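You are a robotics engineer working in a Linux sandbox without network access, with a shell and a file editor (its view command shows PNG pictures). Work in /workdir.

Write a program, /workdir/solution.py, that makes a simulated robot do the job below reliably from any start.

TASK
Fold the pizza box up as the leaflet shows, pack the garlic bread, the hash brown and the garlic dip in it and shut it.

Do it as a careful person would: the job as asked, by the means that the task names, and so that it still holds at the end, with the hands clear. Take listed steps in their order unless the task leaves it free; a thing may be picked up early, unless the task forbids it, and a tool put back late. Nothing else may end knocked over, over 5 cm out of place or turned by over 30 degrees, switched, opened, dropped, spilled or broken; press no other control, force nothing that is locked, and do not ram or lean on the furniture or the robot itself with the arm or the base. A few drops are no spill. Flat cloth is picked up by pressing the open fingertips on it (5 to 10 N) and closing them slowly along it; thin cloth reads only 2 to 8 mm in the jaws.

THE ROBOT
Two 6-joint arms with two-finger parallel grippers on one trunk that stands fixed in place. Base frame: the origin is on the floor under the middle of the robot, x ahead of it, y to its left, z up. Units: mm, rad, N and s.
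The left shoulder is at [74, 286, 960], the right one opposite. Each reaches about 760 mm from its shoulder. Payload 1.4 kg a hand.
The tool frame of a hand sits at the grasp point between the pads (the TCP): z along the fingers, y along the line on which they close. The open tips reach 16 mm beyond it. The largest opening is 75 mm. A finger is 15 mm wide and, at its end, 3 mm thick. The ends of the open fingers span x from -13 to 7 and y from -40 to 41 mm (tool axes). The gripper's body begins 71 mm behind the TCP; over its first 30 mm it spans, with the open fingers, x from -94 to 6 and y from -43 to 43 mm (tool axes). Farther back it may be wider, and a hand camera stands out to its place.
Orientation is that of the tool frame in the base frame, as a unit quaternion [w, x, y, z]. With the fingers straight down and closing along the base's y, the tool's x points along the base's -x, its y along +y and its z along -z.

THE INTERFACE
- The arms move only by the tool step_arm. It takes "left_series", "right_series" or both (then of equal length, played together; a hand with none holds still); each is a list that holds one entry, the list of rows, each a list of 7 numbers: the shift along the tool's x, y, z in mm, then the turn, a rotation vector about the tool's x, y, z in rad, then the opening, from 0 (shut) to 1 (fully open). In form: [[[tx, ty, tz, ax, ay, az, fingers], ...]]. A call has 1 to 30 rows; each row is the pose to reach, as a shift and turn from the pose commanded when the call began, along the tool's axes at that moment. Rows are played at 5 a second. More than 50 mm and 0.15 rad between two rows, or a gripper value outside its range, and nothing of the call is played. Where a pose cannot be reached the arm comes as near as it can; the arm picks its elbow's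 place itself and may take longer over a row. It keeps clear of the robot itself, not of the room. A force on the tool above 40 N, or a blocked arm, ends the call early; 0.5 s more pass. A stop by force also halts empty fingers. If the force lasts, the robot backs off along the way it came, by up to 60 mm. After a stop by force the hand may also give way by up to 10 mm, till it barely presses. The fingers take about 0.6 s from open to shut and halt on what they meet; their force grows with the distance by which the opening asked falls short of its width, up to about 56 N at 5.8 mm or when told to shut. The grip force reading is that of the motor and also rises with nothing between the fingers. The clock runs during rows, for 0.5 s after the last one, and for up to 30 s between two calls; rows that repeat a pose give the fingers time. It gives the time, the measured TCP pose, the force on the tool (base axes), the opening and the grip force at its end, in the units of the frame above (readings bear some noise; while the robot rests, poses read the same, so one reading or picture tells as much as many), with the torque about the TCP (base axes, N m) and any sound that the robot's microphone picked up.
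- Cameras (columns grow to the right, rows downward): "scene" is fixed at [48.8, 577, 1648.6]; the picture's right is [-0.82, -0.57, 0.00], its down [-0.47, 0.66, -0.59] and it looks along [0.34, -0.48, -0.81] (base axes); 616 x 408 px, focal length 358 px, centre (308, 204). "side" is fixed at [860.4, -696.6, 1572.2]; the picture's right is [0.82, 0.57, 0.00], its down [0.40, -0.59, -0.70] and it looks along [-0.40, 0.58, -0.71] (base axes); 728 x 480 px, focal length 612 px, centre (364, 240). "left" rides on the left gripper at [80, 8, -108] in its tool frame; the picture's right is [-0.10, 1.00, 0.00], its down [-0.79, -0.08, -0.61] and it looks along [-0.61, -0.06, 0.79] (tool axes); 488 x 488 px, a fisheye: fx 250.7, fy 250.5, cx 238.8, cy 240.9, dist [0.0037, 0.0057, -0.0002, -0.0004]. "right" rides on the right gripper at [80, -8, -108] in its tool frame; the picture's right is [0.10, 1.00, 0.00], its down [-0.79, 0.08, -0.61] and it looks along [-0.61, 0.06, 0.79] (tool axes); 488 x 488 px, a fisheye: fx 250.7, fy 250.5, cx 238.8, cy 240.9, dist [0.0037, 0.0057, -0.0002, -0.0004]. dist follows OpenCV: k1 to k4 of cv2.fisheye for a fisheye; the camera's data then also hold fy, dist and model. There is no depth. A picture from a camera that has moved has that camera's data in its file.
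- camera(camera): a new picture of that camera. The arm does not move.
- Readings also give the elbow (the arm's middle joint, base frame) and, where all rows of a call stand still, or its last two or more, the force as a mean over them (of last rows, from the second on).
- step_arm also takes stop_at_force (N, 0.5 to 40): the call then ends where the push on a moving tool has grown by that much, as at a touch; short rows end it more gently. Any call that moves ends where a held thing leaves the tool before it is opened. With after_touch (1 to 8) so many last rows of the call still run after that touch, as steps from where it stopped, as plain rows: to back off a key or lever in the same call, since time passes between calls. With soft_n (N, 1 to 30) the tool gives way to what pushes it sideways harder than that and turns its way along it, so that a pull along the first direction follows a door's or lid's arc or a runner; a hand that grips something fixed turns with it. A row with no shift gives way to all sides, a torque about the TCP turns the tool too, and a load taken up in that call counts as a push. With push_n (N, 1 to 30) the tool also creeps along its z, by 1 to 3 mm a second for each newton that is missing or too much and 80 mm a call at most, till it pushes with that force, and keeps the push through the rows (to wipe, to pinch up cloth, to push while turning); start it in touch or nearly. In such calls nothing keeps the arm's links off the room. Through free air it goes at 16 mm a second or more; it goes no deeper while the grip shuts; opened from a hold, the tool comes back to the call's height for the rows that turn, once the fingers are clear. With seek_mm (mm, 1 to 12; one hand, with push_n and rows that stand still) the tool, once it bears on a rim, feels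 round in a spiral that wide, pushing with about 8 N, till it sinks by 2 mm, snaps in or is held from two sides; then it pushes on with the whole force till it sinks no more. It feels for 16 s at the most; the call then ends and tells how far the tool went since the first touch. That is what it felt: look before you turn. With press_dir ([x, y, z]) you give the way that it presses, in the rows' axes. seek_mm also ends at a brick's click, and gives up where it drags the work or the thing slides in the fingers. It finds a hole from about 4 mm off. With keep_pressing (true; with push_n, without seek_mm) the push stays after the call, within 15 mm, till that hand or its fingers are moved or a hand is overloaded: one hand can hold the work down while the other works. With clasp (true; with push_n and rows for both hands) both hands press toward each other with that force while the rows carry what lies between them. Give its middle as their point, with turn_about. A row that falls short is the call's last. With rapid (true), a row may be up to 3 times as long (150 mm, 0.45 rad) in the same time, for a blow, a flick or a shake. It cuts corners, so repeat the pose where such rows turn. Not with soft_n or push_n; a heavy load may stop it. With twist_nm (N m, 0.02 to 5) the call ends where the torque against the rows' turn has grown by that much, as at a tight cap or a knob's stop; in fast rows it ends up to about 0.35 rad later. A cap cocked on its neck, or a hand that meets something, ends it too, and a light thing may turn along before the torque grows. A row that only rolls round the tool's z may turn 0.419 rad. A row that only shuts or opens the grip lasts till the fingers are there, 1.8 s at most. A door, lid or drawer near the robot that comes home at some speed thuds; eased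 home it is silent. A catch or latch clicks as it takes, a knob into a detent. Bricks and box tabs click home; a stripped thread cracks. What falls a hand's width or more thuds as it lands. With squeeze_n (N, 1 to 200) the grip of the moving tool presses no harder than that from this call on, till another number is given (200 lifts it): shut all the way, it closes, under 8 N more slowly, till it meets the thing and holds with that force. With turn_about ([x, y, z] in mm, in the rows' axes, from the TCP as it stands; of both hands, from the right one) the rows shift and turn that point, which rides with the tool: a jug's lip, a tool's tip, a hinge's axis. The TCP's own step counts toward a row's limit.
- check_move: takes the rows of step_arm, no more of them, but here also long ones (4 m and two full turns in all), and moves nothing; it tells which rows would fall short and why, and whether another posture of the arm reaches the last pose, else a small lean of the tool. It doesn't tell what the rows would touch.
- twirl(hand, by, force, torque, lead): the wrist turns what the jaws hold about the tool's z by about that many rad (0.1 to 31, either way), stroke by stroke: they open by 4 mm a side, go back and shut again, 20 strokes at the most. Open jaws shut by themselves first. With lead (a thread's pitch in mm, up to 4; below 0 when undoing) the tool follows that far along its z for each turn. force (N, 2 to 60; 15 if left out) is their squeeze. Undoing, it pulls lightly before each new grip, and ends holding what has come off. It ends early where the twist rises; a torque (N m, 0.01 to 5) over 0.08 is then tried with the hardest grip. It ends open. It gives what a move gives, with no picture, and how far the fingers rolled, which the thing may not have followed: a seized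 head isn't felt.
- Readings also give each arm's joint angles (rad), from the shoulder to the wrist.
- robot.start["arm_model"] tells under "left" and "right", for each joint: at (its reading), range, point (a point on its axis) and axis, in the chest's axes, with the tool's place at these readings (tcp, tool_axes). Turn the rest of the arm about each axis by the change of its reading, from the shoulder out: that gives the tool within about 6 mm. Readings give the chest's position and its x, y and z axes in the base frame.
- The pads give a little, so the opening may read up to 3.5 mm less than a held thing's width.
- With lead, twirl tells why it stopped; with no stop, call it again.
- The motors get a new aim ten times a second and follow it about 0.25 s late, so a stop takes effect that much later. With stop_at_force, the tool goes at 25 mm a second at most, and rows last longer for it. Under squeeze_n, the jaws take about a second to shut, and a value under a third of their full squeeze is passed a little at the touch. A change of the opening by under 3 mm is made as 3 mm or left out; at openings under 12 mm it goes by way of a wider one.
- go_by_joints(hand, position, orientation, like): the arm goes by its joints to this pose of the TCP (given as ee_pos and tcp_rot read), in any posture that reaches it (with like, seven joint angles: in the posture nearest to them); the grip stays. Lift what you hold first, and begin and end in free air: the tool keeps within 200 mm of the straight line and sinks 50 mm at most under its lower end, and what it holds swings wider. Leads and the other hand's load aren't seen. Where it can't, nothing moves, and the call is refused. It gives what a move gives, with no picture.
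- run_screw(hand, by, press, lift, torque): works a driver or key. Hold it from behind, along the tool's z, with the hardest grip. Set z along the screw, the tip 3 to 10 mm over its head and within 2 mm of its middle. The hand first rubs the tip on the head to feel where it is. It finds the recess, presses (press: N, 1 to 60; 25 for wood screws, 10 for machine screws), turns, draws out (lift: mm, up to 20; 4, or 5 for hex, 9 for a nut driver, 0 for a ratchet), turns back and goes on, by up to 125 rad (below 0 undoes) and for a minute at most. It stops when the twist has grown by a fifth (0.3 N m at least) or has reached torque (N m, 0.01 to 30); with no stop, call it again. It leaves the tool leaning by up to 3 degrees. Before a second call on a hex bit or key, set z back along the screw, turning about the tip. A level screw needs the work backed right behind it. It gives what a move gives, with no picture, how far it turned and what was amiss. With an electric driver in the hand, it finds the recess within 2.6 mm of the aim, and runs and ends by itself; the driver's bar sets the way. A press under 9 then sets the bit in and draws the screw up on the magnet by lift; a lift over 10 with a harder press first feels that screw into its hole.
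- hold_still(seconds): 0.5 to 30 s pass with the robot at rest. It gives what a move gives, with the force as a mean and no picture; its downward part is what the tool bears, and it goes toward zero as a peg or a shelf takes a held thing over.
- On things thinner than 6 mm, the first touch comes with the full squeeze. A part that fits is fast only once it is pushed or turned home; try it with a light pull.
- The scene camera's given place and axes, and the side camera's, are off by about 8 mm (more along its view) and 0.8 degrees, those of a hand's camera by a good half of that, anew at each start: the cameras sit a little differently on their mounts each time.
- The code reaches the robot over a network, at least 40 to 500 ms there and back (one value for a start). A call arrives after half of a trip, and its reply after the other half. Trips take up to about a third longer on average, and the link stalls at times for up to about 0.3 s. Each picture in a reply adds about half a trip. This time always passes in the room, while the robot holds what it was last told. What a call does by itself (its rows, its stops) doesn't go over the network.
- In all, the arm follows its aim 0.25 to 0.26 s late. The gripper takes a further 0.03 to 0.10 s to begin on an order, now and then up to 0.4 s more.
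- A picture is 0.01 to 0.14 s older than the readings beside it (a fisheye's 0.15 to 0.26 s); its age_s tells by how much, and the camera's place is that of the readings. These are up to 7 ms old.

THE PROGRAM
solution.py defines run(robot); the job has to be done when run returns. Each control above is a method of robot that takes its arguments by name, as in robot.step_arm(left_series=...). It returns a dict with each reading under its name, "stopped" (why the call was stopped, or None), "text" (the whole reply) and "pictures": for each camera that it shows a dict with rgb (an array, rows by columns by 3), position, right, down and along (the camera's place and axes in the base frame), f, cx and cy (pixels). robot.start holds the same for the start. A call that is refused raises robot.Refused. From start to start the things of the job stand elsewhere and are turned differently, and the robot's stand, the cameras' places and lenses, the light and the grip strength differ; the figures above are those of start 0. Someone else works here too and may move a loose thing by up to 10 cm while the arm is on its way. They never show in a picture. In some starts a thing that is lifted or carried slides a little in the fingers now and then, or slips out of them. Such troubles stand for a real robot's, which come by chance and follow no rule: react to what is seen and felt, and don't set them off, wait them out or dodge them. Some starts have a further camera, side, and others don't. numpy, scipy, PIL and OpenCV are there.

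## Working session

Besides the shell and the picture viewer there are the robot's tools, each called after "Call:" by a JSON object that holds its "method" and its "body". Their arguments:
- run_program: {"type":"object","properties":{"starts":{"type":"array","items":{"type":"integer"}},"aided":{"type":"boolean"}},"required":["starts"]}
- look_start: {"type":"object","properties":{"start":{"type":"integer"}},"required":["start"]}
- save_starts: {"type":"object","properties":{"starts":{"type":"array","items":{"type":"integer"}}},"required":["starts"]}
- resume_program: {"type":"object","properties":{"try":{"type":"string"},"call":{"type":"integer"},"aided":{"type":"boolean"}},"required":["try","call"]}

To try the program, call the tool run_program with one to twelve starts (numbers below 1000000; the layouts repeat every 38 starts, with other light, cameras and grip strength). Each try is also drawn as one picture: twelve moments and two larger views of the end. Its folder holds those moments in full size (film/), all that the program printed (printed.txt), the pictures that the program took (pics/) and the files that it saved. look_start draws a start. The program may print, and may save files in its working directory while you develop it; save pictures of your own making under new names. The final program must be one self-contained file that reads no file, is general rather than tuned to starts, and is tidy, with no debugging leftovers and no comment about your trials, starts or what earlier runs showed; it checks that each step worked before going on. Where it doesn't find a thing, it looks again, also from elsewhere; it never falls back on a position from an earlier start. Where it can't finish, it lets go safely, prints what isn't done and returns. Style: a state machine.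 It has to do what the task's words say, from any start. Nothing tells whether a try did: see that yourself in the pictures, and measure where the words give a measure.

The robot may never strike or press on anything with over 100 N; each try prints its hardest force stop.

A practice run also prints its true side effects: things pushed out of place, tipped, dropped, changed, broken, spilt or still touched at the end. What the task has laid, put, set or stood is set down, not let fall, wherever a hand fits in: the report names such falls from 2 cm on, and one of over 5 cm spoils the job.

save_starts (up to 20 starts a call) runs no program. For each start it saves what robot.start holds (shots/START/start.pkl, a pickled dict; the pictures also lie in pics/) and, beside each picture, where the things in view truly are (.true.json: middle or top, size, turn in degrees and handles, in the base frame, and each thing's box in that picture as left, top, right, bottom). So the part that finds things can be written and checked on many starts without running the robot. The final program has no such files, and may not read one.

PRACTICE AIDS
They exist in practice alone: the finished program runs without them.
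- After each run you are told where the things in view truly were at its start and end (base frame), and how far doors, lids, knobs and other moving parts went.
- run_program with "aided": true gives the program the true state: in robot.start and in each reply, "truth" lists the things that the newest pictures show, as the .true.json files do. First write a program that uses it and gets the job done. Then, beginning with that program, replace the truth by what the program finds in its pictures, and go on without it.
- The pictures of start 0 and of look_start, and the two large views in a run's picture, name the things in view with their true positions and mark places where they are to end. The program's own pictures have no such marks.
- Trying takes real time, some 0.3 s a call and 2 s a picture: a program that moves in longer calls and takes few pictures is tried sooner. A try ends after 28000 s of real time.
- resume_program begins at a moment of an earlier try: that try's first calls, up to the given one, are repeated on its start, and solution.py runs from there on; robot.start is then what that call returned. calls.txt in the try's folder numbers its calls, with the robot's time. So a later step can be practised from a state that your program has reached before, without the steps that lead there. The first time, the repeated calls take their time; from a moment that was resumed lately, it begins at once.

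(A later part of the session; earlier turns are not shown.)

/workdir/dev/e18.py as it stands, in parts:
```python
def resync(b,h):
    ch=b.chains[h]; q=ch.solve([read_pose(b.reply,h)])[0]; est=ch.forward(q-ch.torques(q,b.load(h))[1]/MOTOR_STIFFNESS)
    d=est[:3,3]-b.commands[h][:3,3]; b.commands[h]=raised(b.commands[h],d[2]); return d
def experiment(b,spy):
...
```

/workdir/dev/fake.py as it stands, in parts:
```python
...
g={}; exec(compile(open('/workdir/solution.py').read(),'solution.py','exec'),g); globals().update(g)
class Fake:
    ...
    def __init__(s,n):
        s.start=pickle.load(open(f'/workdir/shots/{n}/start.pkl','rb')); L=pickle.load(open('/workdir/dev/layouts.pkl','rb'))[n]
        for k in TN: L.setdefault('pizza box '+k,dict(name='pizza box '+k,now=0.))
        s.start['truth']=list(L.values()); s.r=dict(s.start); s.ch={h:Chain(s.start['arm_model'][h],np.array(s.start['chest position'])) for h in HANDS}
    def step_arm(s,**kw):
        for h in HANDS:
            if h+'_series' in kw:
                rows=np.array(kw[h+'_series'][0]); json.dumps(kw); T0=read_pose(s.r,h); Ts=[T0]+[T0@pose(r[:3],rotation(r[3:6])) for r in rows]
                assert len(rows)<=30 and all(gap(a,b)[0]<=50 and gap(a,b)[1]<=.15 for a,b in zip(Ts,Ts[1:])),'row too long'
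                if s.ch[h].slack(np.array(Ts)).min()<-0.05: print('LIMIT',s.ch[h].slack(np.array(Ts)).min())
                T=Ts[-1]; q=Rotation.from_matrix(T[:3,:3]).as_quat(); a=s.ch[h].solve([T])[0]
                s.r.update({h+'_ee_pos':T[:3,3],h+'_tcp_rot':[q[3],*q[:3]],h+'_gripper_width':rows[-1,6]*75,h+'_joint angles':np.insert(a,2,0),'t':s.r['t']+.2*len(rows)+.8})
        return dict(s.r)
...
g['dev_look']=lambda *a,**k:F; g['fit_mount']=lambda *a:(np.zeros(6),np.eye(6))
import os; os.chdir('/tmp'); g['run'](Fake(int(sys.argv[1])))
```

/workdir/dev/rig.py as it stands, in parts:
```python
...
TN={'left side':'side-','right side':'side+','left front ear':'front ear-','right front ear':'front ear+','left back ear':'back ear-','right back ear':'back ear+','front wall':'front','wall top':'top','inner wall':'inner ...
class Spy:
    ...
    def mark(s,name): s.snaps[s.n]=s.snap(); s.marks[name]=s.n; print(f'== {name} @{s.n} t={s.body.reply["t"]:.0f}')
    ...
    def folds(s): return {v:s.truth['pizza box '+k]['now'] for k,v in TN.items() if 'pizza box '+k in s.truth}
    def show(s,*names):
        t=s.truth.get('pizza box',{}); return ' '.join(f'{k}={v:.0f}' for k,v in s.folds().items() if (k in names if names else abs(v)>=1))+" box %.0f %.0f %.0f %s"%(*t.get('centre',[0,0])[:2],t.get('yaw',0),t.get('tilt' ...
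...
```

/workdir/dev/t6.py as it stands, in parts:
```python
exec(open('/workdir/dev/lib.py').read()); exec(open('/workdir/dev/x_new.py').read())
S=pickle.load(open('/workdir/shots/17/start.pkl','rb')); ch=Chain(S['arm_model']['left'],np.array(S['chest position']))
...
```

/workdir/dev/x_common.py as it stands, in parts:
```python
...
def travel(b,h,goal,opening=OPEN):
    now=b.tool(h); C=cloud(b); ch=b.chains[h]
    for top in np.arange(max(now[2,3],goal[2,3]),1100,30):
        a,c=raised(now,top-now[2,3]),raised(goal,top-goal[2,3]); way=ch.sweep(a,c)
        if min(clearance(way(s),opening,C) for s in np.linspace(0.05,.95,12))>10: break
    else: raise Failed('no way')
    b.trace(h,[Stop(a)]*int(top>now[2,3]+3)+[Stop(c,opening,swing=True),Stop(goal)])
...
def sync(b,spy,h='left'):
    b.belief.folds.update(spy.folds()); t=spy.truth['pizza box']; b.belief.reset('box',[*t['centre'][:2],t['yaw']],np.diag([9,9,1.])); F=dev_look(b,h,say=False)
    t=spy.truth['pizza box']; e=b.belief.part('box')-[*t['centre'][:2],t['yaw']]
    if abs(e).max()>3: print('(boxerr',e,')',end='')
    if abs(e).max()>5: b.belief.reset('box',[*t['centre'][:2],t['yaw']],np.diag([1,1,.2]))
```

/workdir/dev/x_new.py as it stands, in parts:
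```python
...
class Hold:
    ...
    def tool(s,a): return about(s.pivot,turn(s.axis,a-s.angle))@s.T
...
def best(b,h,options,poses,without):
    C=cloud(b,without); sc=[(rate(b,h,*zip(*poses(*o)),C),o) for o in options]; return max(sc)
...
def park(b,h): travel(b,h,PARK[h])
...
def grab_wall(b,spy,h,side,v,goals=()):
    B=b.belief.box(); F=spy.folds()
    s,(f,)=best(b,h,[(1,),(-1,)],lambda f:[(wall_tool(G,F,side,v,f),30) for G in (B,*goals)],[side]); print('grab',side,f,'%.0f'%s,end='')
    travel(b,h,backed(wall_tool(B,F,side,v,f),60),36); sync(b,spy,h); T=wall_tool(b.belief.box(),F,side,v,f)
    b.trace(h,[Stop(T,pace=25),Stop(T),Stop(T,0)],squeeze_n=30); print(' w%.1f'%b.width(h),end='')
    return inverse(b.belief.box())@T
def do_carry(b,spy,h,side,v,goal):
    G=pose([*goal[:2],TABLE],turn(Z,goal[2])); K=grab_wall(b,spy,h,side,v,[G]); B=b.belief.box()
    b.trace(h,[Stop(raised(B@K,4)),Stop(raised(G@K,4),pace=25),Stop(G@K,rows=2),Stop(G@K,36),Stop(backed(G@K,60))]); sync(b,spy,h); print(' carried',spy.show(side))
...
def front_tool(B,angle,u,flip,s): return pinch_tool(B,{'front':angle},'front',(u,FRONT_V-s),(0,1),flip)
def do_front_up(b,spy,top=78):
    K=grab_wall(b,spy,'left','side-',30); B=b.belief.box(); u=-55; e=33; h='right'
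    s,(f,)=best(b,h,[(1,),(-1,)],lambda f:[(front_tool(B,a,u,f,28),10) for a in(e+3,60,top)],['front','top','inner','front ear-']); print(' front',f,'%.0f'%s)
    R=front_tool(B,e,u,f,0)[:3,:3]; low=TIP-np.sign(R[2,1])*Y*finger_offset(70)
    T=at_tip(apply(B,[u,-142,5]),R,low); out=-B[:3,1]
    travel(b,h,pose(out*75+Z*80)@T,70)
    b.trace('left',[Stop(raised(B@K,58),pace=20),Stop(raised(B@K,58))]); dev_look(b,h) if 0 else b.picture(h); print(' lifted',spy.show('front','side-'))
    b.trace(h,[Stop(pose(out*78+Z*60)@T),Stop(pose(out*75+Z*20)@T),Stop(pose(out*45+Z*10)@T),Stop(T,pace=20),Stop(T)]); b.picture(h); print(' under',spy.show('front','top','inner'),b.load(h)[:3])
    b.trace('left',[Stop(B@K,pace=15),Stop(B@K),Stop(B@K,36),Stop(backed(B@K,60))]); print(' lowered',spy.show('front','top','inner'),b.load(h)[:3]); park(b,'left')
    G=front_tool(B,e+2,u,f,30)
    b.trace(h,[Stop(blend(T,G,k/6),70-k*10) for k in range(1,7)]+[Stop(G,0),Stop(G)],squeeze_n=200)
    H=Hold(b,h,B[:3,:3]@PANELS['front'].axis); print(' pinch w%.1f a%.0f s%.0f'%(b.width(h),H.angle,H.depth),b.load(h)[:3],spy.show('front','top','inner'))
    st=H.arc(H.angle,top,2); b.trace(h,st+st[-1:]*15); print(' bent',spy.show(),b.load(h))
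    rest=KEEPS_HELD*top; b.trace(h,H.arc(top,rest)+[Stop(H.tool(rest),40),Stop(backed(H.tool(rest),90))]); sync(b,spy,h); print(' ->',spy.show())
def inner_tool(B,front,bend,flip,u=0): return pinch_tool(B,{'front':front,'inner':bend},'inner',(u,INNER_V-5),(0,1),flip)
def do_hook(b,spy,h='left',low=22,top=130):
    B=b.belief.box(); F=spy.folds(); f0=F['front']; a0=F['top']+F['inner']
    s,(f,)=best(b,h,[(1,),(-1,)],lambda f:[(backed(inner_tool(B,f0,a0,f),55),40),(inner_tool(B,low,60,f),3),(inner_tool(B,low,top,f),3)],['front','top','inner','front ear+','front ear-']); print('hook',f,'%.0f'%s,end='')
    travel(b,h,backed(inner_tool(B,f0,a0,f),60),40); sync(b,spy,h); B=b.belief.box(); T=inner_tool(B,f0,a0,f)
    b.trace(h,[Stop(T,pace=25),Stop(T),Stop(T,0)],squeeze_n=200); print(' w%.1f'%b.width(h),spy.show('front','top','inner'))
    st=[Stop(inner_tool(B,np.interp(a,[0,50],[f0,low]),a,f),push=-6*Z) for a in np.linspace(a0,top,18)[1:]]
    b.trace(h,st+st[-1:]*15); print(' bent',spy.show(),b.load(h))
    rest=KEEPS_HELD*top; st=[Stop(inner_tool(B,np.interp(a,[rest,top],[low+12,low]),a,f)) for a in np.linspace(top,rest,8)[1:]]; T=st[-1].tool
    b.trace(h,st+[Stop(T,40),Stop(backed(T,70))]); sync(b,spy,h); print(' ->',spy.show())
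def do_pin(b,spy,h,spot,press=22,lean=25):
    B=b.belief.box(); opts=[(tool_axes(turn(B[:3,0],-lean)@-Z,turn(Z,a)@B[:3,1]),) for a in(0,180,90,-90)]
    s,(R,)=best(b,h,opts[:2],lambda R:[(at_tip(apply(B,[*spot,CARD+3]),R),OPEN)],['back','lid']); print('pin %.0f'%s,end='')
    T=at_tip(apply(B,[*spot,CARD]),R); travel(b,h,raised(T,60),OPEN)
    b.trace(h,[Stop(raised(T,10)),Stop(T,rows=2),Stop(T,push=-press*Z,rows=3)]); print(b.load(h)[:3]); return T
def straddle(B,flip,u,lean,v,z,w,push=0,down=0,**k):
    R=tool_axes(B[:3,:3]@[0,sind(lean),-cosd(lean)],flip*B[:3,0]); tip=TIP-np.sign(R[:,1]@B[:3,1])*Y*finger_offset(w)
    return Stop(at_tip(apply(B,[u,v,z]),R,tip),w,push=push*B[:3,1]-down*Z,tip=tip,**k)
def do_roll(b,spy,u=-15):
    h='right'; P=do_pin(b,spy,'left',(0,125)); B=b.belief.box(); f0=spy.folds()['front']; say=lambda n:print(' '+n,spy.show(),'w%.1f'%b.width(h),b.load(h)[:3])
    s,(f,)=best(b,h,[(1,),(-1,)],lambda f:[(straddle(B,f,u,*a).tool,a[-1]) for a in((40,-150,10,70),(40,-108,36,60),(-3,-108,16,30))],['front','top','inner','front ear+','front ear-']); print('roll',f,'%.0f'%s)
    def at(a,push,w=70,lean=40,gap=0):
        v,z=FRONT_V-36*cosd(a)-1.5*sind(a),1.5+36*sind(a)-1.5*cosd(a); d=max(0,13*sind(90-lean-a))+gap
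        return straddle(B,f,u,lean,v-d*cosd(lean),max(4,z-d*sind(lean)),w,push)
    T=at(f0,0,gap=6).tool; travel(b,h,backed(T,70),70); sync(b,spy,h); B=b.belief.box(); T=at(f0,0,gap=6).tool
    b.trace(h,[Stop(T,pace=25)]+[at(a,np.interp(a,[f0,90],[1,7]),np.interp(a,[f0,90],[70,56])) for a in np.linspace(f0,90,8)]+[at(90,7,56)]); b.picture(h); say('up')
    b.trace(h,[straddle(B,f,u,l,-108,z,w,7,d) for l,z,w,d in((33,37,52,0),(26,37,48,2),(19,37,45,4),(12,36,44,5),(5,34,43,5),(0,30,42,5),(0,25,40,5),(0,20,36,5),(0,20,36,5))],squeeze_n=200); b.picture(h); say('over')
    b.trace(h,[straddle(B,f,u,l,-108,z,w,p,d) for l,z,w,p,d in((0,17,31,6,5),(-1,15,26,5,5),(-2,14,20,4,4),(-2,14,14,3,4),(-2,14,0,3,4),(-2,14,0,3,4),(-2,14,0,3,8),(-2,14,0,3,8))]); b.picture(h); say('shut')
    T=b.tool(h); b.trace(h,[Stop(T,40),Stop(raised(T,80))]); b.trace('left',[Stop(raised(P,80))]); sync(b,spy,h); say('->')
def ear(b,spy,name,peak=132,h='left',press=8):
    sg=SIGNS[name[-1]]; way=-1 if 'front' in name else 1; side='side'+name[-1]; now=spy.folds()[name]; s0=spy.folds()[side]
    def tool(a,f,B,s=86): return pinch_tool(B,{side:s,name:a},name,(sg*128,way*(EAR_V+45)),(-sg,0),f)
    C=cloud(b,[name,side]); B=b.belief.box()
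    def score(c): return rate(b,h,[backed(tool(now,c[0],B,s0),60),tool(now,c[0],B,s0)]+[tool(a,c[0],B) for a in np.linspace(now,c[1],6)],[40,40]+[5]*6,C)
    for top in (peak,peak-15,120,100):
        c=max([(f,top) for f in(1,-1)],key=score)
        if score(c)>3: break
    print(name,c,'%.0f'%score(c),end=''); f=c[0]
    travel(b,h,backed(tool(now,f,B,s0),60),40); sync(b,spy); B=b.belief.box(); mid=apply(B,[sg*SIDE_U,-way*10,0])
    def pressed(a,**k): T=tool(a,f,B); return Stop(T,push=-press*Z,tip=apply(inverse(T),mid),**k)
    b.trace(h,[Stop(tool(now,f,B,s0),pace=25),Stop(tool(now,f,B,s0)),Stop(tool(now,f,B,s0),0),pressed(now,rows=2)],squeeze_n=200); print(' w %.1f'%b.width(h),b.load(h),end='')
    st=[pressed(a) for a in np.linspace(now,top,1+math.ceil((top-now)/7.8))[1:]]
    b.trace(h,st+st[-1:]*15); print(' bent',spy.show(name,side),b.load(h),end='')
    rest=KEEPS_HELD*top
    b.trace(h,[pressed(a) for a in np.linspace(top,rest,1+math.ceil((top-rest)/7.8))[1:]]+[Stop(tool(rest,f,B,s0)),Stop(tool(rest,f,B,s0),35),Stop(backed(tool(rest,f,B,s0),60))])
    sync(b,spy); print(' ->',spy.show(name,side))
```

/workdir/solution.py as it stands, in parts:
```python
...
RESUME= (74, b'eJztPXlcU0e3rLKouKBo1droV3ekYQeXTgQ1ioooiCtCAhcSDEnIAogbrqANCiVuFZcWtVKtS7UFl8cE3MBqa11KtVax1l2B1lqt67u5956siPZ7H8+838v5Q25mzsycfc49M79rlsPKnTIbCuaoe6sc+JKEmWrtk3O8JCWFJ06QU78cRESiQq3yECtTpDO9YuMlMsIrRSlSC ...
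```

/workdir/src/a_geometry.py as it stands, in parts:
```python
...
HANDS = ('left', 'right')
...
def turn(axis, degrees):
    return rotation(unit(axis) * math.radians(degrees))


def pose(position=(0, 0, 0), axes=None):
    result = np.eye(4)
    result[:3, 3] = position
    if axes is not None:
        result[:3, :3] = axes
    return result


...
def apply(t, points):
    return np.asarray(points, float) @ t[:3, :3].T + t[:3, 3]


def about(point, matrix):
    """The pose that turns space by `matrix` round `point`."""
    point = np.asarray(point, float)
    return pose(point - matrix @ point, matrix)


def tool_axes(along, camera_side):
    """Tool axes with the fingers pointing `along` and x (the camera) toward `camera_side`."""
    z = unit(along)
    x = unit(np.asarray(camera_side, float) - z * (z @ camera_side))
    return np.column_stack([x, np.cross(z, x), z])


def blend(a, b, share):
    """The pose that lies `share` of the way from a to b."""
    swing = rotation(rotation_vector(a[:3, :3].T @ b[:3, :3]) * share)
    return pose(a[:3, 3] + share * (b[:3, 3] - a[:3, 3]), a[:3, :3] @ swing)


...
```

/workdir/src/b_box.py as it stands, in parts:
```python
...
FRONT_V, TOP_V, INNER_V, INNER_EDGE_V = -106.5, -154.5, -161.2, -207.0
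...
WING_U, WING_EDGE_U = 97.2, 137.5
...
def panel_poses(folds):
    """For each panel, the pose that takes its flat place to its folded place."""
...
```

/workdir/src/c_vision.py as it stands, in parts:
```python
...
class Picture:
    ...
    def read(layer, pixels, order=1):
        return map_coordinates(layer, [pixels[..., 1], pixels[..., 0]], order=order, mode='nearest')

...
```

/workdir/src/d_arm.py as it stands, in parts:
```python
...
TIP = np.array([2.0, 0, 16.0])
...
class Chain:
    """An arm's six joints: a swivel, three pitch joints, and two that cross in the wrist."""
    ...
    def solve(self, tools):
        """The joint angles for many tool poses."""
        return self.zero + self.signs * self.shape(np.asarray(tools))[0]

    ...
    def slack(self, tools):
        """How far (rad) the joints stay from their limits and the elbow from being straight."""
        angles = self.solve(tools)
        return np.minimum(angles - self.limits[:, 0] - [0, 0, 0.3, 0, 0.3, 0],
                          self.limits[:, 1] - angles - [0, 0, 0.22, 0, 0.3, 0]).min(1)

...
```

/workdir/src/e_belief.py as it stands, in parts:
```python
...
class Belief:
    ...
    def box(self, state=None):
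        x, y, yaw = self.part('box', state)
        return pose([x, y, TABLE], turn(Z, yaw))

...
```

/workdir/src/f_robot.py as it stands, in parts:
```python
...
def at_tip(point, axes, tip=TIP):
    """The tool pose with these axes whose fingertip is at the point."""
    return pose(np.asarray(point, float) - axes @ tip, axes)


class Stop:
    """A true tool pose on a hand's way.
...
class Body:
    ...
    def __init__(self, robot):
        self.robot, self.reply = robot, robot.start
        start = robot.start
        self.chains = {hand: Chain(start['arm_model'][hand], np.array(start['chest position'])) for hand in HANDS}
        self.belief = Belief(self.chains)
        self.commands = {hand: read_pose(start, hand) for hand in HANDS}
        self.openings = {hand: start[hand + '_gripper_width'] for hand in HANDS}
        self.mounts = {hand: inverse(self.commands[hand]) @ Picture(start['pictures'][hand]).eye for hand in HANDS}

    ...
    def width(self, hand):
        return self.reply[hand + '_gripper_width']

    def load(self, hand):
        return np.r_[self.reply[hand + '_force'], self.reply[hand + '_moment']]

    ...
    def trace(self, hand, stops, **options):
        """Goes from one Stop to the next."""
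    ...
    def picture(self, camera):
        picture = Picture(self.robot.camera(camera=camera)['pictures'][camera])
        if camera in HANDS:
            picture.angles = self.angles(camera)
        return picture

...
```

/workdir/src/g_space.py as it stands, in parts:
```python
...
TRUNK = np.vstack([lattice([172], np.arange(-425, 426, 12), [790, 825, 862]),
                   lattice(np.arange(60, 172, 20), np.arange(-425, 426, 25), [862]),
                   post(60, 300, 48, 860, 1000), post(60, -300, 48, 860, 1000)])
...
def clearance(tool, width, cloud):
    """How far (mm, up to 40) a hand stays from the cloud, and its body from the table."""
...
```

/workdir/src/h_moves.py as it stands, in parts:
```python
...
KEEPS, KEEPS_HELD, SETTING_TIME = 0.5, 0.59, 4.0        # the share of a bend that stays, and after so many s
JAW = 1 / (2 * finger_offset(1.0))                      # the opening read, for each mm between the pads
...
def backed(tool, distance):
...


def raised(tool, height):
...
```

View /workdir/start0/pics/000_side.png

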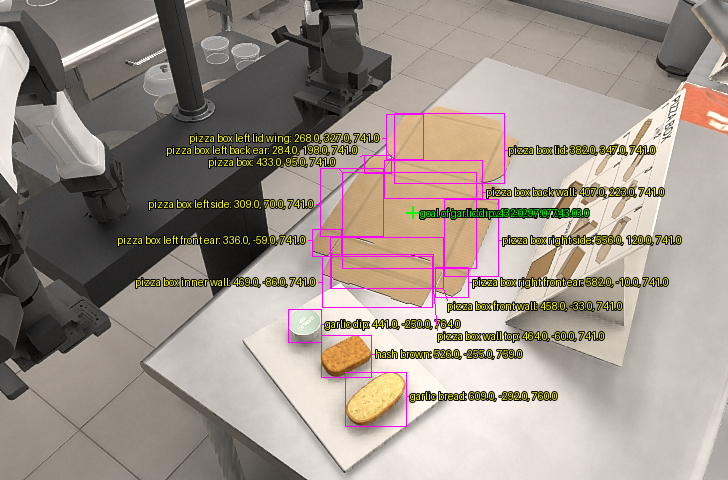

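View /workdir/runs/036_start35/film.png

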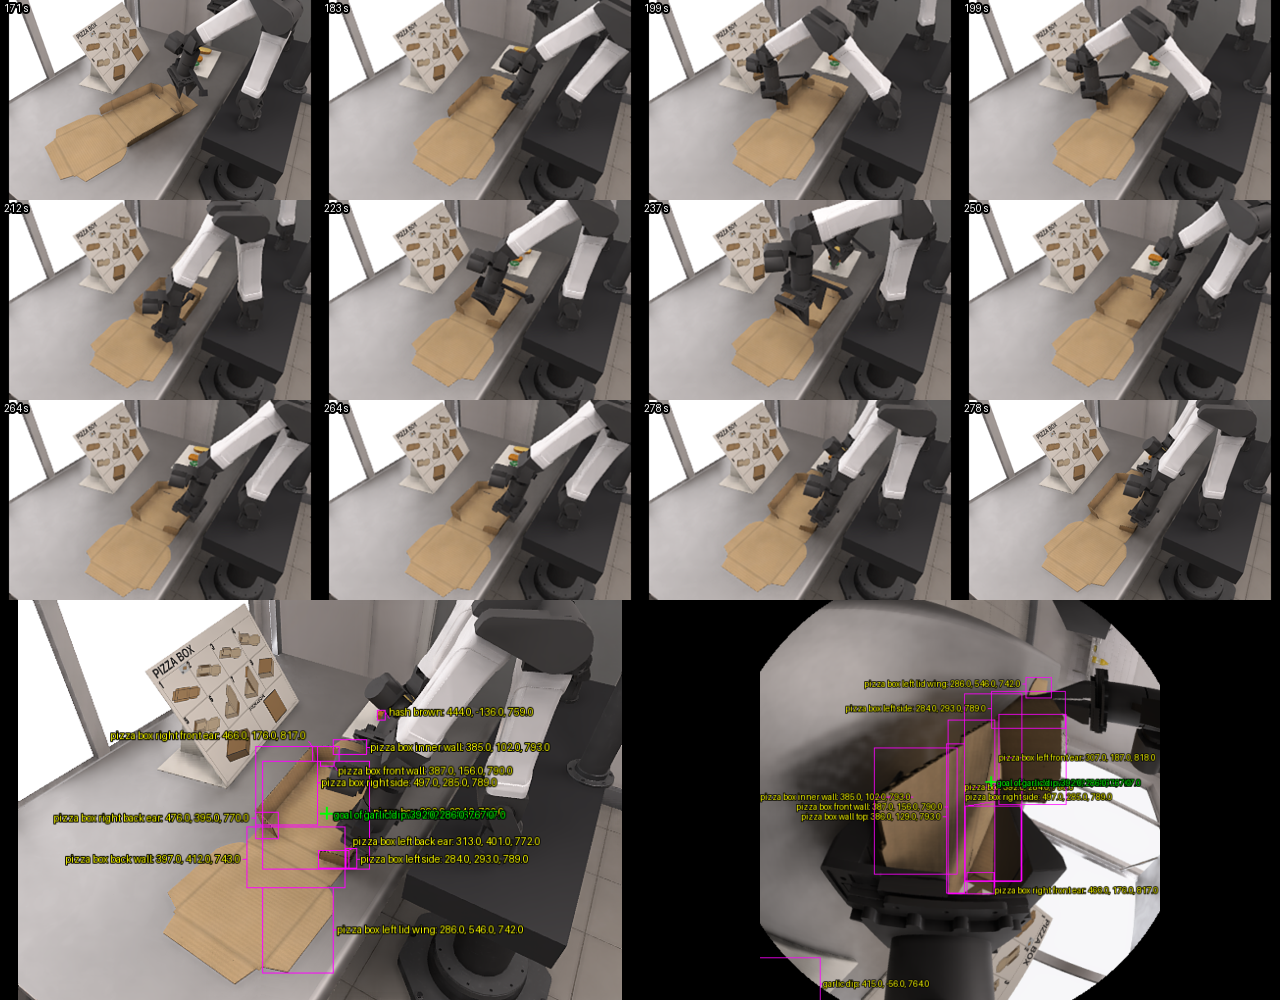

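View /workdir/runs/036_start35/pics/148_right.png

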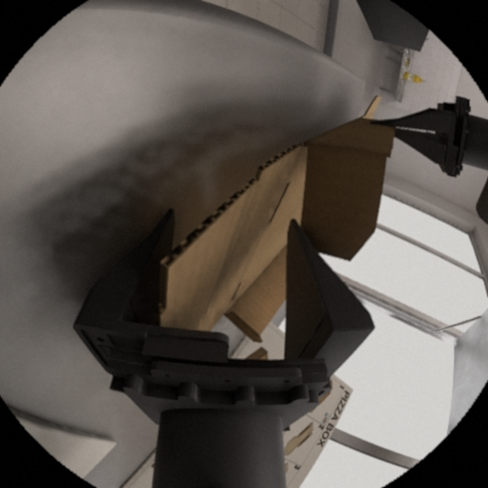

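```bash
cd /workdir; python3 - <<'E'
s=open('dev/x_new.py').read()
a=s.index('def do_front_up'); z=s.index('def inner_tool')
s=s[:a]+'''def do_front_up(b,spy,top=84):
    K=grab_wall(b,spy,'left','side-',45); B=b.belief.box(); u=-45; e=10; h='right'
    L=lambda r:about(apply(B,[WING_EDGE_U,0,0]),turn(B[:3,1],r))@B
    s,(f,)=best(b,h,[(1,),(-1,)],lambda f:[(front_tool(L(17),e,u,f,38),60),(backed(front_tool(L(17),e,u,f,38),85),60)]+[(front_tool(B,a,u,f,38),10) for a in(40,60,top)],['front','top','inner','front ear-']); print(' front',f,'%.0f'%s)
    T=front_tool(L(17),e,u,f,38)
    travel(b,h,raised(backed(T,90),60),66)
    b.trace('left',[Stop(L(r)@K) for r in(3,6,9,12,15,17,17)]); b.picture(h); print(' lifted',spy.show('front','side-'))
    b.trace(h,[Stop(backed(T,90)),Stop(T,pace=20),Stop(T)]); b.picture(h); print(' under',spy.show('front','top','inner'),b.load(h)[:3])
    b.trace(h,[Stop(T,0)],squeeze_n=200); print(' w%.1f'%b.width(h),spy.show('front','top','inner'),b.load(h)[:3])
    b.trace('left',[Stop(L(17)@K,36),Stop(backed(L(17)@K,60)),Stop(pose([0,80,40])@backed(L(17)@K,60))])
    st=[Stop(front_tool(L(r),a,u,f,38)) for r,a in((14,15),(10,21),(6,28),(3,35),(0,42))]+[Stop(front_tool(B,a,u,f,38),push=-3*Z) for a in np.linspace(42,top,7)[1:]]
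    b.trace(h,st+st[-1:]*15); print(' bent',spy.show(),b.load(h))
    rest=KEEPS_HELD*top; G=front_tool(B,rest,u,f,38)
    b.trace(h,[Stop(front_tool(B,a,u,f,38)) for a in np.linspace(top,rest,6)[1:]]+[Stop(G,36),Stop(backed(G,90))]); sync(b,spy,h); print(' ->',spy.show())
'''+s[z:]
open('dev/x_new.py','w').write(s)
E
cat > dev/e24.py <<'E'
def experiment(b,spy):
    do_carry(b,spy,"left","side-",0,(365,230,0))
    do_front_up(b,spy); park(b,'right'); spy.mark('front')
    do_hook(b,spy); spy.mark('hook')
E
cat > dev/fake2.py <<'E'
"""dry run of a resumed experiment"""
import pickle,sys,json,glob,numpy as np,base64,zlib
src=open('/workdir/dev/fake.py').read().split("import os; os.chdir")[0]; exec(src)
d=pickle.loads(zlib.decompress(base64.b64decode(RESUME[1])))
fk=Fake(0); fk.r=dict(d['reply']); fk.r['truth']=list(d['truth'].values()); fk.start=dict(fk.r); fk.r['pictures']=pickle.load(open('/workdir/shots/0/start.pkl','rb'))['pictures']
fk.ch={h:Chain(d['model'][h],np.array([0,0,960.])) for h in HANDS}
for h in HANDS:
    T=d['body']['commands'][h]; q=Rotation.from_matrix(T[:3,:3]).as_quat(); fk.r.update({h+'_ee_pos':T[:3,3],h+'_tcp_rot':[q[3],*q[:3]]})
for a in sys.argv[1:]:
    k,v=a.split('='); T={t['name']:t for t in fk.r['truth']}
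    if k=='box': v=[float(x) for x in v.split(',')]; T['pizza box']['centre'][:2]=v[:2]; T['pizza box']['yaw']=v[2]
    else: T['pizza box '+{v_:k_ for k_,v_ in TN.items()}[k.replace('_',' ')]]['now']=float(v)
import os; os.chdir('/tmp'); g['run'](fk)
E
dev/mk dev/e24.py 036_start35 99; python3 dev/fake2.py box=365,230,0 front=45
```

```text
grab side- 1 14 w0.0 carried side-=75 box 365 230 0 
grab side- 1 5 w0.0 front -1 -5
 lifted side-=75 front=45 box 365 230 0 
LIMIT -0.051599957121512
 under front=45 top=-0 inner=0 box 365 230 0  [ 0.5 -0.8  0.6]
 w0.0 front=45 top=-0 inner=0 box 365 230 0  [ 0.5 -0.8  0.6]
LIMIT -0.07779475467563168
 bent side-=75 side+=81 front ear-=74 front ear+=69 back ear-=75 back ear+=74 front=45 box 365 230 0  [ 0.5 -0.8  0.6 -0.  -0.  -0. ]
LIMIT -0.18631117409752518
 -> side-=75 side+=81 front ear-=74 front ear+=69 back ear-=75 back ear+=74 front=45 box 365 230 0 
LIMIT -0.18987415204411784
== front @114 t=287
hook 1 -52LIMIT -0.7050345443201211
LIMIT -0.5098744996015341
 w0.0 front=45 top=-0 inner=0 box 365 230 0 
LIMIT -0.26523531956282675
 bent side-=75 side+=81 front ear-=74 front ear+=69 back ear-=75 back ear+=74 front=45 box 365 230 0  [-0.7 -0.4 -0.1  0.  -0.   0. ]
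 -> side-=75 side+=81 front ear-=74 front ear+=69 back ear-=75 back ear+=74 front=45 box 365 230 0 
== hook @119 t=304
```

```bash
cd /workdir; cat > dev/reach.py <<'E'
import sys,pickle
exec(open('/workdir/dev/lib.py').read()); exec(open('/workdir/dev/x_common.py').read()); exec(open('/workdir/dev/x_new.py').read())
st=pickle.load(open('/workdir/shots/0/start.pkl','rb')); CH={h:Chain(st['arm_model'][h],np.array([0,0,960.])) for h in HANDS}
def table(name,h,fn,xs=range(320,461,20),ys=range(60,361,30),yaw=0,opts=(1,-1)):
    print(name,h,'yaw',yaw,' y:',*['%4d'%y for y in ys])
    for x in xs:
        row=[]
        for y in ys:
            B=pose([x,y,740],turn(Z,yaw)); row.append(max(min(min(CH[h].slack(np.array(T)).min()*100,min(clearance(t,20,TRUNK) for t in T)),40) for T in [fn(B,f) for f in opts]))
        print(' '*(len(name)+len(h)+6),x,'  ',*['%4d'%v if v>0 else '   .' for v in row])
E
cat > /tmp/t.py <<'E'
exec(open('/workdir/dev/reach.py').read())
print(np.degrees(CH['left'].limits).T, np.degrees(CH['left'].zero), CH['left'].signs, CH['left'].links)
L=lambda B,r:about(apply(B,[WING_EDGE_U,0,0]),turn(B[:3,1],r))@B
for yaw in (0,-20):
  table('front','right',lambda B,f:[front_tool(L(B,17),10,-45,f,38),backed(front_tool(L(B,17),10,-45,f,38),85),backed(front_tool(B,50,-45,f,38),90)]+[front_tool(B,a,-45,f,38) for a in(40,60,84)],yaw=yaw)
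  table('hook','left',lambda B,f:[backed(inner_tool(B,45,0,f),55),inner_tool(B,45,0,f),inner_tool(B,22,60,f),inner_tool(B,22,130,f)],yaw=yaw)
  table('roll','right',lambda B,f:[straddle(B,f,-15,*a).tool for a in((40,-150,10,70),(40,-108,36,60),(-3,-108,16,30),(-3,-108,80,30))],yaw=yaw)
E
python3 /tmp/t.py
```

```text
[[-148.  -88.    2.  -88.    2. -118.]
 [ 173.  118.  175.   88.  178.  118.]] [-0.  90.  13.8 76.2 90.   0. ] [-1. -1.  1. -1.  1. -1.] [264.  252.3  73.9]
front right yaw 0  y:   60   90  120  150  180  210  240  270  300  330  360
                 320       .    .    .    .    .    .    .    .    .    .    .
                 340       .    .    .    .    .    .    .    .    .    2    .
                 360       .    .    .    .    .    .    .    .    .    .    .
                 380       .    .    .    .    .    .    .    .    .    .    .
                 400       .    .    .    .    .    .    .    .    .    .    .
                 420       .    .    .    .    .    .    .    .    .    .    .
                 440       .    .    .    .    .    .    .    .    .    .    .
                 460       .    .    .    .    .    .    .    .    .    .    .
hook left yaw 0  y:   60   90  120  150  180  210  240  270  300  330  360
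               320       .    .    .    .    .    .    .    .    .    3   13
               340       .    .    .    .    .    .    .    .    .    .   10
               360       .    .    .    .    .    .    .    .    .    .    6
               380       .    .    .    .    .    .    .    .    .    .    1
               400       .    .    .    .    .    .    .    .    .    .    .
               420       .    .    .    .    .    .    .    .    .    .    .
               440       .    .    .    .    .    .    .    .    .    .    .
               460       .    .    .    .    .    .    .    .    .    .    .
roll right yaw 0  y:   60   90  120  150  180  210  240  270  300  330  360
                320      37   37   37   37   25    4    1    .    .    .    .
                340      40   40   40   31   18    .    .    .    .    .    .
                360      40   40   35   25    5    .    .    .    .    .    .
                380      40   38   29   16    .    .    .    .    .    .    .
                400      40   32   21    .    .    .    .    .    .    .    .
                420      33   24    7    .    .    .    .    .    .    .    .
                440      25   12    .    .    .    .    .    .    .    .    .
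                460      13    .    .    .    .    .    .    .    .    .    .
front right yaw -20  y:   60   90  120  150  180  210  240  270  300  330  360
                 320       .    .    .    .    .    .    .    .    .    .    .
                 340       .    .    .    .    .    .    .    .    .    .    .
                 360       .    .    .    .    .    .    .    .    .    .    .
                 380       .    .    .    .    .    .    .    .    .    .    .
                 400       .    .    .    .    .    .    .    .    .    .    .
                 420       .    .    .    .    .    .    .    .    .    .    .
                 440       .    .    .    .    .    .    .    .    .    .    .
                 460       .    .    .    .    .    .    .    .    .    .    .
hook left yaw -20  y:   60   90  120  150  180  210  240  270  300  330  360
               320       .    .    .    .    .    .    .    .    .    .    .
               340       .    .    .    .    .    .    .    .    .    .    .
               360       .    .    .    .    .    .    0    9    9    9    9
               380       .    .    .    .    .    .    .   11   17   17   17
               400       .    .    .    .    .    .    .    9   17   17   17
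               420       .    .    .    .    .    .    .    6   17   17   17
               440       .    .    .    .    .    .    .    3   17   17    9
               460       .    .    .    .    .    .    .    .   14   10    0
roll right yaw -20  y:   60   90  120  150  180  210  240  270  300  330  360
                320       .    .    .    .    .    .    .    .    .    .    .
                340       .    .    .    .    .    .    .    .    .    .    .
                360       6    8    6    8    6    5    .    .    .    .    .
                380      21   23   21   23   19   11    .    .    .    .    .
                400      35   37   33   22   23    .    .    .    .    .    .
                420      40   35   26   18   17    .    .    .    .    .    .
                440      37   29   17   15    5    .    .    .    .    .    .
                460      30   19    6   12    .    .    .    .    .    .    .
```

```bash
cd /workdir; cat > /tmp/t.py <<'E'
exec(open('/workdir/dev/reach.py').read())
L=lambda B,r:about(apply(B,[WING_EDGE_U,0,0]),turn(B[:3,1],r))@B
B=pose([365,230,740])
for f in(1,-1):
  for T in [front_tool(L(B,17),10,-45,f,38),backed(front_tool(L(B,17),10,-45,f,38),85),backed(front_tool(B,50,-45,f,38),90)]+[front_tool(B,a,-45,f,38) for a in(40,60,84)]:
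    print(f,T[:3,3],T[:3,0],np.degrees(CH['right'].solve([T])[0]),'%.2f %.0f'%(CH['right'].slack([T])[0],clearance(T,20,TRUNK)))
for f in(1,-1):
  for T in [backed(inner_tool(B,45,0,f),55),inner_tool(B,45,0,f),inner_tool(B,22,60,f),inner_tool(B,22,130,f)]:
    print(f,T[:3,3],T[:3,0],np.degrees(CH['left'].solve([T])[0]),'%.2f %.0f'%(CH['left'].slack([T])[0],clearance(T,20,TRUNK)))
E
python3 /tmp/t.py
```

```text
1 [333.1  70.3 803.2] [-1.   0.   0.3] [ 32.5  61.4 118.1 -70.7  31.   90.9] 0.21 -0
1 [337.4 -13.4 817.3] [-1.   0.   0.3] [ 20.5  54.1 127.8 -62.8  20.   79.6] 0.01 14
1 [322.   30.9 851.8] [-1.  0.  0.] [ 36.2  27.6 112.1  13.8  58.8  43.7] 0.69 40
1 [322.   82.1 776.2] [-1.  0.  0.] [ 39.8  44.9 113.2 -15.4  53.9  52.3] 0.61 38
1 [322.   96.5 788.3] [-1.  0.  0.] [45.7 44.5 95.  18.  69.6 49.8] 0.88 40
1 [322.  117.9 795.2] [-1.  0.  0.] [52.6 61.2 54.7 59.3 86.4 52.8] 0.50 40
-1 [329.2  70.3 804.3] [ 1.   0.  -0.3] [ 41.2  53.7 138.  -86.5  39.3 -84.6] 0.03 26
-1 [333.6 -13.4 818.5] [ 1.   0.  -0.3] [ 27.1  47.3 149.4 -84.4  25.9 -93.1] 0.06 40
-1 [318.   30.9 851.8] [1. 0. 0.] [  46.3   14.8  132.1    1.8   63.7 -126.2] -0.14 40
-1 [318.   82.1 776.2] [1. 0. 0.] [  50.    37.7  132.4  -32.5   60.5 -118.4] -0.01 38
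-1 [318.   96.5 788.3] [1. 0. 0.] [  55.7   34.5  114.4    5.7   73.6 -120.6] -0.05 40
-1 [318.  117.9 795.2] [1. 0. 0.] [  61.9   48.1   79.5   47.1   87.2 -118. ] 0.00 40
1 [367.   31.1 833.9] [-1.  0.  0.] [ 47.8  84.7  13.8 118.1 118.4  57.3] -0.53 40
1 [367.  70. 795.] [-1.  0.  0.] [ 44.7  88.5  13.8 112.8 120.2  54.5] -0.43 40
1 [367.   69.9 782.8] [-1.  0.  0.] [35.8 47.7 83.6 53.4 96.5 36.1] 0.60 40
1 [367.   91.3 771.8] [-1.  0.  0.] [ 10.   46.6 118.3  -3.   29.6  20.5] 0.18 17
-1 [363.   31.1 833.9] [1. 0. 0.] [  56.2   68.3   46.8  104.7  113.2 -115.3] -0.29 40
-1 [363.  70. 795.] [1. 0. 0.] [  53.3   62.4   67.8   88.6  115.  -117.8] -0.01 40
-1 [363.   69.9 782.8] [1. 0. 0.] [  44.4   34.9  106.9   43.8   95.7 -135.3] -0.30 40
-1 [363.   91.3 771.8] [1. 0. 0.] [  13.4   39.1  143.2  -25.8   30.8 -153.1] -0.61 17
```

```bash
cd /workdir; cat > /tmp/t.py <<'E'
exec(open('/workdir/dev/reach.py').read())
L=lambda B,r:about(apply(B,[WING_EDGE_U,0,0]),turn(B[:3,1],r))@B
for yaw in (0,-10):
  table('front','right',lambda B,f:[front_tool(L(B,17),18,-45,f,38),backed(front_tool(L(B,17),18,-45,f,38),80),backed(front_tool(B,50,-45,f,38),90)]+[front_tool(B,a,-45,f,38) for a in(40,60,84)],yaw=yaw)
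  table('hook','left',lambda B,f:[backed(inner_tool(B,45,35,f,-40),55),inner_tool(B,45,35,f,-40),inner_tool(B,22,60,f,-40),inner_tool(B,22,130,f,-40)],yaw=yaw)
  table('rollL','left',lambda B,f:[straddle(B,f,-15,*a).tool for a in((10,-190,60,70),(0,-108,36,60),(-3,-108,16,30),(-3,-108,80,30))],yaw=yaw)
E
python3 /tmp/t.py
```

```text
front right yaw 0  y:   60   90  120  150  180  210  240  270  300  330  360
                 320       .    .    .    .    2    7    7    7    4    4    .
                 340       .    .    .    .    1    6   11   16    3    6    .
                 360       .    .    .    .    0    4   10   14    .    .    .
                 380       .    .    .    .    .    3    8    .    .    .    .
                 400       .    .    .    .    .    2    7    .    .    .    .
                 420       .    .    .    .    .    2    .    .    .    .    .
                 440       .    .    .    .    .    .    .    .    .    .    .
                 460       .    .    .    .    .    .    .    .    .    .    .
hook left yaw 0  y:   60   90  120  150  180  210  240  270  300  330  360
               320       7   11   11   11   11   11   11   11   11   11   11
               340       5    6   17   17   17   17   17   15   15   17   17
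               360       2    .   14   17   17   17   17   15   15   16   17
               380       .    .    7   17   17   17   17   15   15   16   17
               400       .    .    .   13   17   17   17   15   15   16   17
               420       .    .    .    4   17   17   17   15   15   16   17
               440       .    .    .    .    9   17   17   15   15   16   17
               460       .    .    .    .    .   11   16   15   15   16   17
rollL left yaw 0  y:   60   90  120  150  180  210  240  270  300  330  360
                320       .   17   29   37   37   37   37   37   37   37   37
                340       .    9   24   34   40   40   40   40   40   40   40
                360       .    .   17   29   38   40   40   40   40   40   40
                380       .    .    8   23   33   40   40   40   40   40   40
                400       .    .    .   14   27   36   40   40   40   40   40
                420       .    .    .    .   19   29   37   40   40   40   40
                440       .    .    .    .    6   21   30   38   40   40   40
                460       .    .    .    .    .    8   22   31   37   40   40
front right yaw -10  y:   60   90  120  150  180  210  240  270  300  330  360
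                 320       .    .    .    .    .    .    .    .    .    .    .
                 340       .    .    .    .    .    .    .    .    .    .    .
                 360       .    .    1    6    7    6    7    6    6    .    .
                 380       .    .    1    7   14   16   16   18   14    .    .
                 400       .    .    0    6   12   16   16   14    .    .    .
                 420       .    .    0    5   11   16   15   11    .    .    .
                 440       .    .    0    5   10   16    2    7    .    .    .
                 460       .    .    0    4    9    .    .    .    .    .    .
hook left yaw -10  y:   60   90  120  150  180  210  240  270  300  330  360
               320       2    3    2    3    2    3    2    3    2    3    2
               340       4    8    9    8    9    8    9    8    9    8    9
               360       .   14   17   17   17   16   15   16   17   17   17
               380       .    8   17   17   17   15   15   16   17   17   17
               400       .    .   15   17   17   15   15   16   17   17   17
               420       .    .    8   17   16   15   15   16   17   17   17
               440       .    .    .   14   16   15   15   16   17   17   17
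               460       .    .    .    4   16   15   15   16   17   17   17
rollL left yaw -10  y:   60   90  120  150  180  210  240  270  300  330  360
                320      12   18   19   18   19   18   19   18   19   18   19
                340       3   22   34   35   35   35   35   35   35   35   35
                360       .   16   29   39   40   40   40   40   40   40   40
                380       .    6   24   35   40   40   40   40   40   40   40
                400       .    .   16   29   39   40   40   40   40   40   40
                420       .    .    4   22   33   40   40   40   40   40   40
                440       .    .    .   13   27   36   40   40   40   40   40
                460       .    .    .    .   18   29   38   40   40   40   40
```

```bash
cd /workdir; python3 - <<'E'
s=open('dev/x_new.py').read()
s=s.replace("u=-45; e=10; h='right'","u=-45; e=18; h='right'").replace("((14,15),(10,21),(6,28),(3,35),(0,42))","((14,22),(10,27),(6,32),(3,37),(0,42))")
s=s.replace("T=front_tool(L(17),e,u,f,38)\n","T=front_tool(L(17),e,u,f,38); E=pose(L(17)[:3,2]*-12)@T\n").replace("travel(b,h,raised(backed(T,90),60),66)","travel(b,h,raised(backed(E,80),40),66)")
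s=s.replace("[Stop(backed(T,90)),Stop(T,pace=20),Stop(T)]","[Stop(backed(E,80)),Stop(backed(E,6),pace=20),Stop(backed(E,6))]").replace("b.trace(h,[Stop(T,0)],squeeze_n=200); print(' w%.1f'%b.width(h),spy.show('front','top','inner'),b.load(h)[:3])","b.trace(h,[Stop(blend(E,T,.5),45),Stop(T,22),Stop(T,12),Stop(T,0)],squeeze_n=200); print(' w%.1f'%b.width(h),spy.show('front','top','inner'),b.load(h)[:3])")
a=s.index('def do_hook'); z=s.index('def do_pin')
s=s[:a]+'''def do_hook(b,spy,h='left',low=22,top=130,mis=33):
    B=b.belief.box(); F=spy.folds(); f0=F['front']; a0=F['top']+F['inner']+mis; tool=lambda fr,a,f:inner_tool(b.belief.box(),fr,a,f,-8*f)
    s,(f,)=best(b,h,[(1,),(-1,)],lambda f:[(backed(tool(f0,a0,f),55),56),(tool(low,60,f),3),(tool(low,top,f),3)],['front','top','inner','front ear+','front ear-']); print('hook',f,'%.0f'%s,end='')
    E=lambda:pose(-10*B[:3,1])@tool(f0,a0,f)
    travel(b,h,backed(E(),60),56); sync(b,spy,h); T=tool(f0,a0,f)
    b.trace(h,[Stop(E(),pace=25),Stop(E()),Stop(blend(E(),T,.5),36),Stop(T,18),Stop(T,0,rows=2)],squeeze_n=200); print(' w%.1f'%b.width(h),spy.show('front','top','inner'))
    st=[Stop(tool(np.interp(a,[a0,a0+40],[f0,low]),a,f),push=-10*Z) for a in np.linspace(a0,top,15)[1:]]
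    b.trace(h,st+st[-1:]*15); print(' bent',spy.show(),b.load(h))
    rest=KEEPS_HELD*top; st=[Stop(tool(np.interp(a,[rest,top],[low+16,low]),a,f)) for a in np.linspace(top,rest,8)[1:]]; T=st[-1].tool
    b.trace(h,st+[Stop(T,36),Stop(backed(T,70))]); sync(b,spy,h); print(' ->',spy.show())
'''+s[z:]
a=s.index('def do_roll'); z=s.index('def ear(')
s=s[:a]+'''def across_wall(B,flip,u,v,z,gap,down=0,**k):
    """vertical hand, the inner fingertip's pad at (v, z), the other pad `gap` farther out"""
    R=tool_axes(-Z,flip*B[:3,0]); tip=TIP+np.sign(R[:,1]@B[:3,1])*Y*gap/2
    return Stop(at_tip(apply(B,[u,v,z]),R,tip),gap*JAW,push=-down*Z,tip=tip,**k)
def do_roll(b,spy,h='right',u=-10):
    P=do_pin(b,spy,'left',(0,125)); B=b.belief.box(); F=spy.folds(); say=lambda n:print(' '+n,spy.show('front','top','inner','side-','side+','front ear-','front ear+'),'w%.1f'%b.width(h),b.load(h)[:3])
    s,(f,)=best(b,h,[(1,),(-1,)],lambda f:[(across_wall(B,f,u,*a).tool,a[-1]) for a in((-140,110,50),(-72,46,50),(-96,12,12))],['front','top','inner','front ear+','front ear-']); print('roll',f,'%.0f'%s)
    def on(fr,bend,d=30): return apply(panel_poses({'front':fr,'inner':bend})['inner'],[0,INNER_V-d,0])[1:]-[2,0]
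    f0,a0=F['front'],F['top']+F['inner']; v,z=on(f0,a0); W=lambda *a,**k:across_wall(b.belief.box(),f,u,*a,**k)
    travel(b,h,W(v-12,z+50,50).tool,50*JAW); sync(b,spy,h)
    b.trace(h,[W(v-12,z,50,pace=25)]+[W(*on(fr,a),50) for fr,a in zip(np.linspace(f0,90,9),np.linspace(a0,100,9))]+[W(*on(90,100),50)]); b.picture(h); say('up')
    b.trace(h,[W(-70,z,g,3) for z,g in((40,44),(35,40),(30,37),(25,36),(21,35),(21,35))]); b.picture(h); say('over')
    b.trace(h,[W(-107+g,z,g,3) for z,g in((18,31),(16,26),(14,21),(14,21))]); b.picture(h); say('down')
    T=W(-107+10,13,10,3); T.opening=0; b.trace(h,[W(-107+15,13,15,3),T,T,T,T],squeeze_n=200); b.picture(h); say('shut')
    T=b.tool(h); b.trace(h,[Stop(T,36,rows=2),Stop(raised(T,80))]); b.trace('left',[Stop(raised(P,80))]); sync(b,spy,h); say('->')
'''+s[z:]
open('dev/x_new.py','w').write(s)
E
cat > dev/e24.py <<'E'
def experiment(b,spy):
    do_carry(b,spy,"left","side-",0,(385,195,-10))
    do_front_up(b,spy); park(b,'right'); spy.mark('front')
    do_hook(b,spy); spy.mark('hook')
    do_roll(b,spy); spy.mark('roll')
E
dev/mk dev/e24.py 036_start35 99; python3 dev/fake2.py box=385,195,-10 front=45
```

```text
grab side- 1 17 w0.0 carried side-=75 box 385 195 -10 
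grab side- 1 14 w0.0 front -1 4
 lifted side-=75 front=45 box 385 195 -10 
 under front=45 top=-0 inner=0 box 385 195 -10  [ 0.5 -0.8  0.6]
 w0.0 front=45 top=-0 inner=0 box 385 195 -10  [ 0.5 -0.8  0.6]
 bent side-=75 side+=81 front ear-=74 front ear+=69 back ear-=75 back ear+=74 front=45 box 385 195 -10  [ 0.5 -0.8  0.6 -0.  -0.  -0. ]
 -> side-=75 side+=81 front ear-=74 front ear+=69 back ear-=75 back ear+=74 front=45 box 385 195 -10 
== front @114 t=287
hook 1 10 w0.0 front=45 top=-0 inner=0 box 385 195 -10 
 bent side-=75 side+=81 front ear-=74 front ear+=69 back ear-=75 back ear+=74 front=45 box 385 195 -10  [-0.7 -0.4 -0.1  0.  -0.   0. ]
 -> side-=75 side+=81 front ear-=74 front ear+=69 back ear-=75 back ear+=74 front=45 box 385 195 -10 
== hook @118 t=302
pin 8[-0.7 -0.4 -0.1]
roll -1 22
 up side-=75 side+=81 front ear-=74 front ear+=69 front=45 top=-0 inner=0 box 385 195 -10  w48.5 [ 0.5 -0.8  0.6]
 over side-=75 side+=81 front ear-=74 front ear+=69 front=45 top=-0 inner=0 box 385 195 -10  w34.0 [ 0.5 -0.8  0.6]
 down side-=75 side+=81 front ear-=74 front ear+=69 front=45 top=-0 inner=0 box 385 195 -10  w20.4 [ 0.5 -0.8  0.6]
 shut side-=75 side+=81 front ear-=74 front ear+=69 front=45 top=-0 inner=0 box 385 195 -10  w0.0 [ 0.5 -0.8  0.6]
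 -> side-=75 side+=81 front ear-=74 front ear+=69 front=45 top=-0 inner=0 box 385 195 -10  w36.0 [ 0.5 -0.8  0.6]
== roll @131 t=325
```

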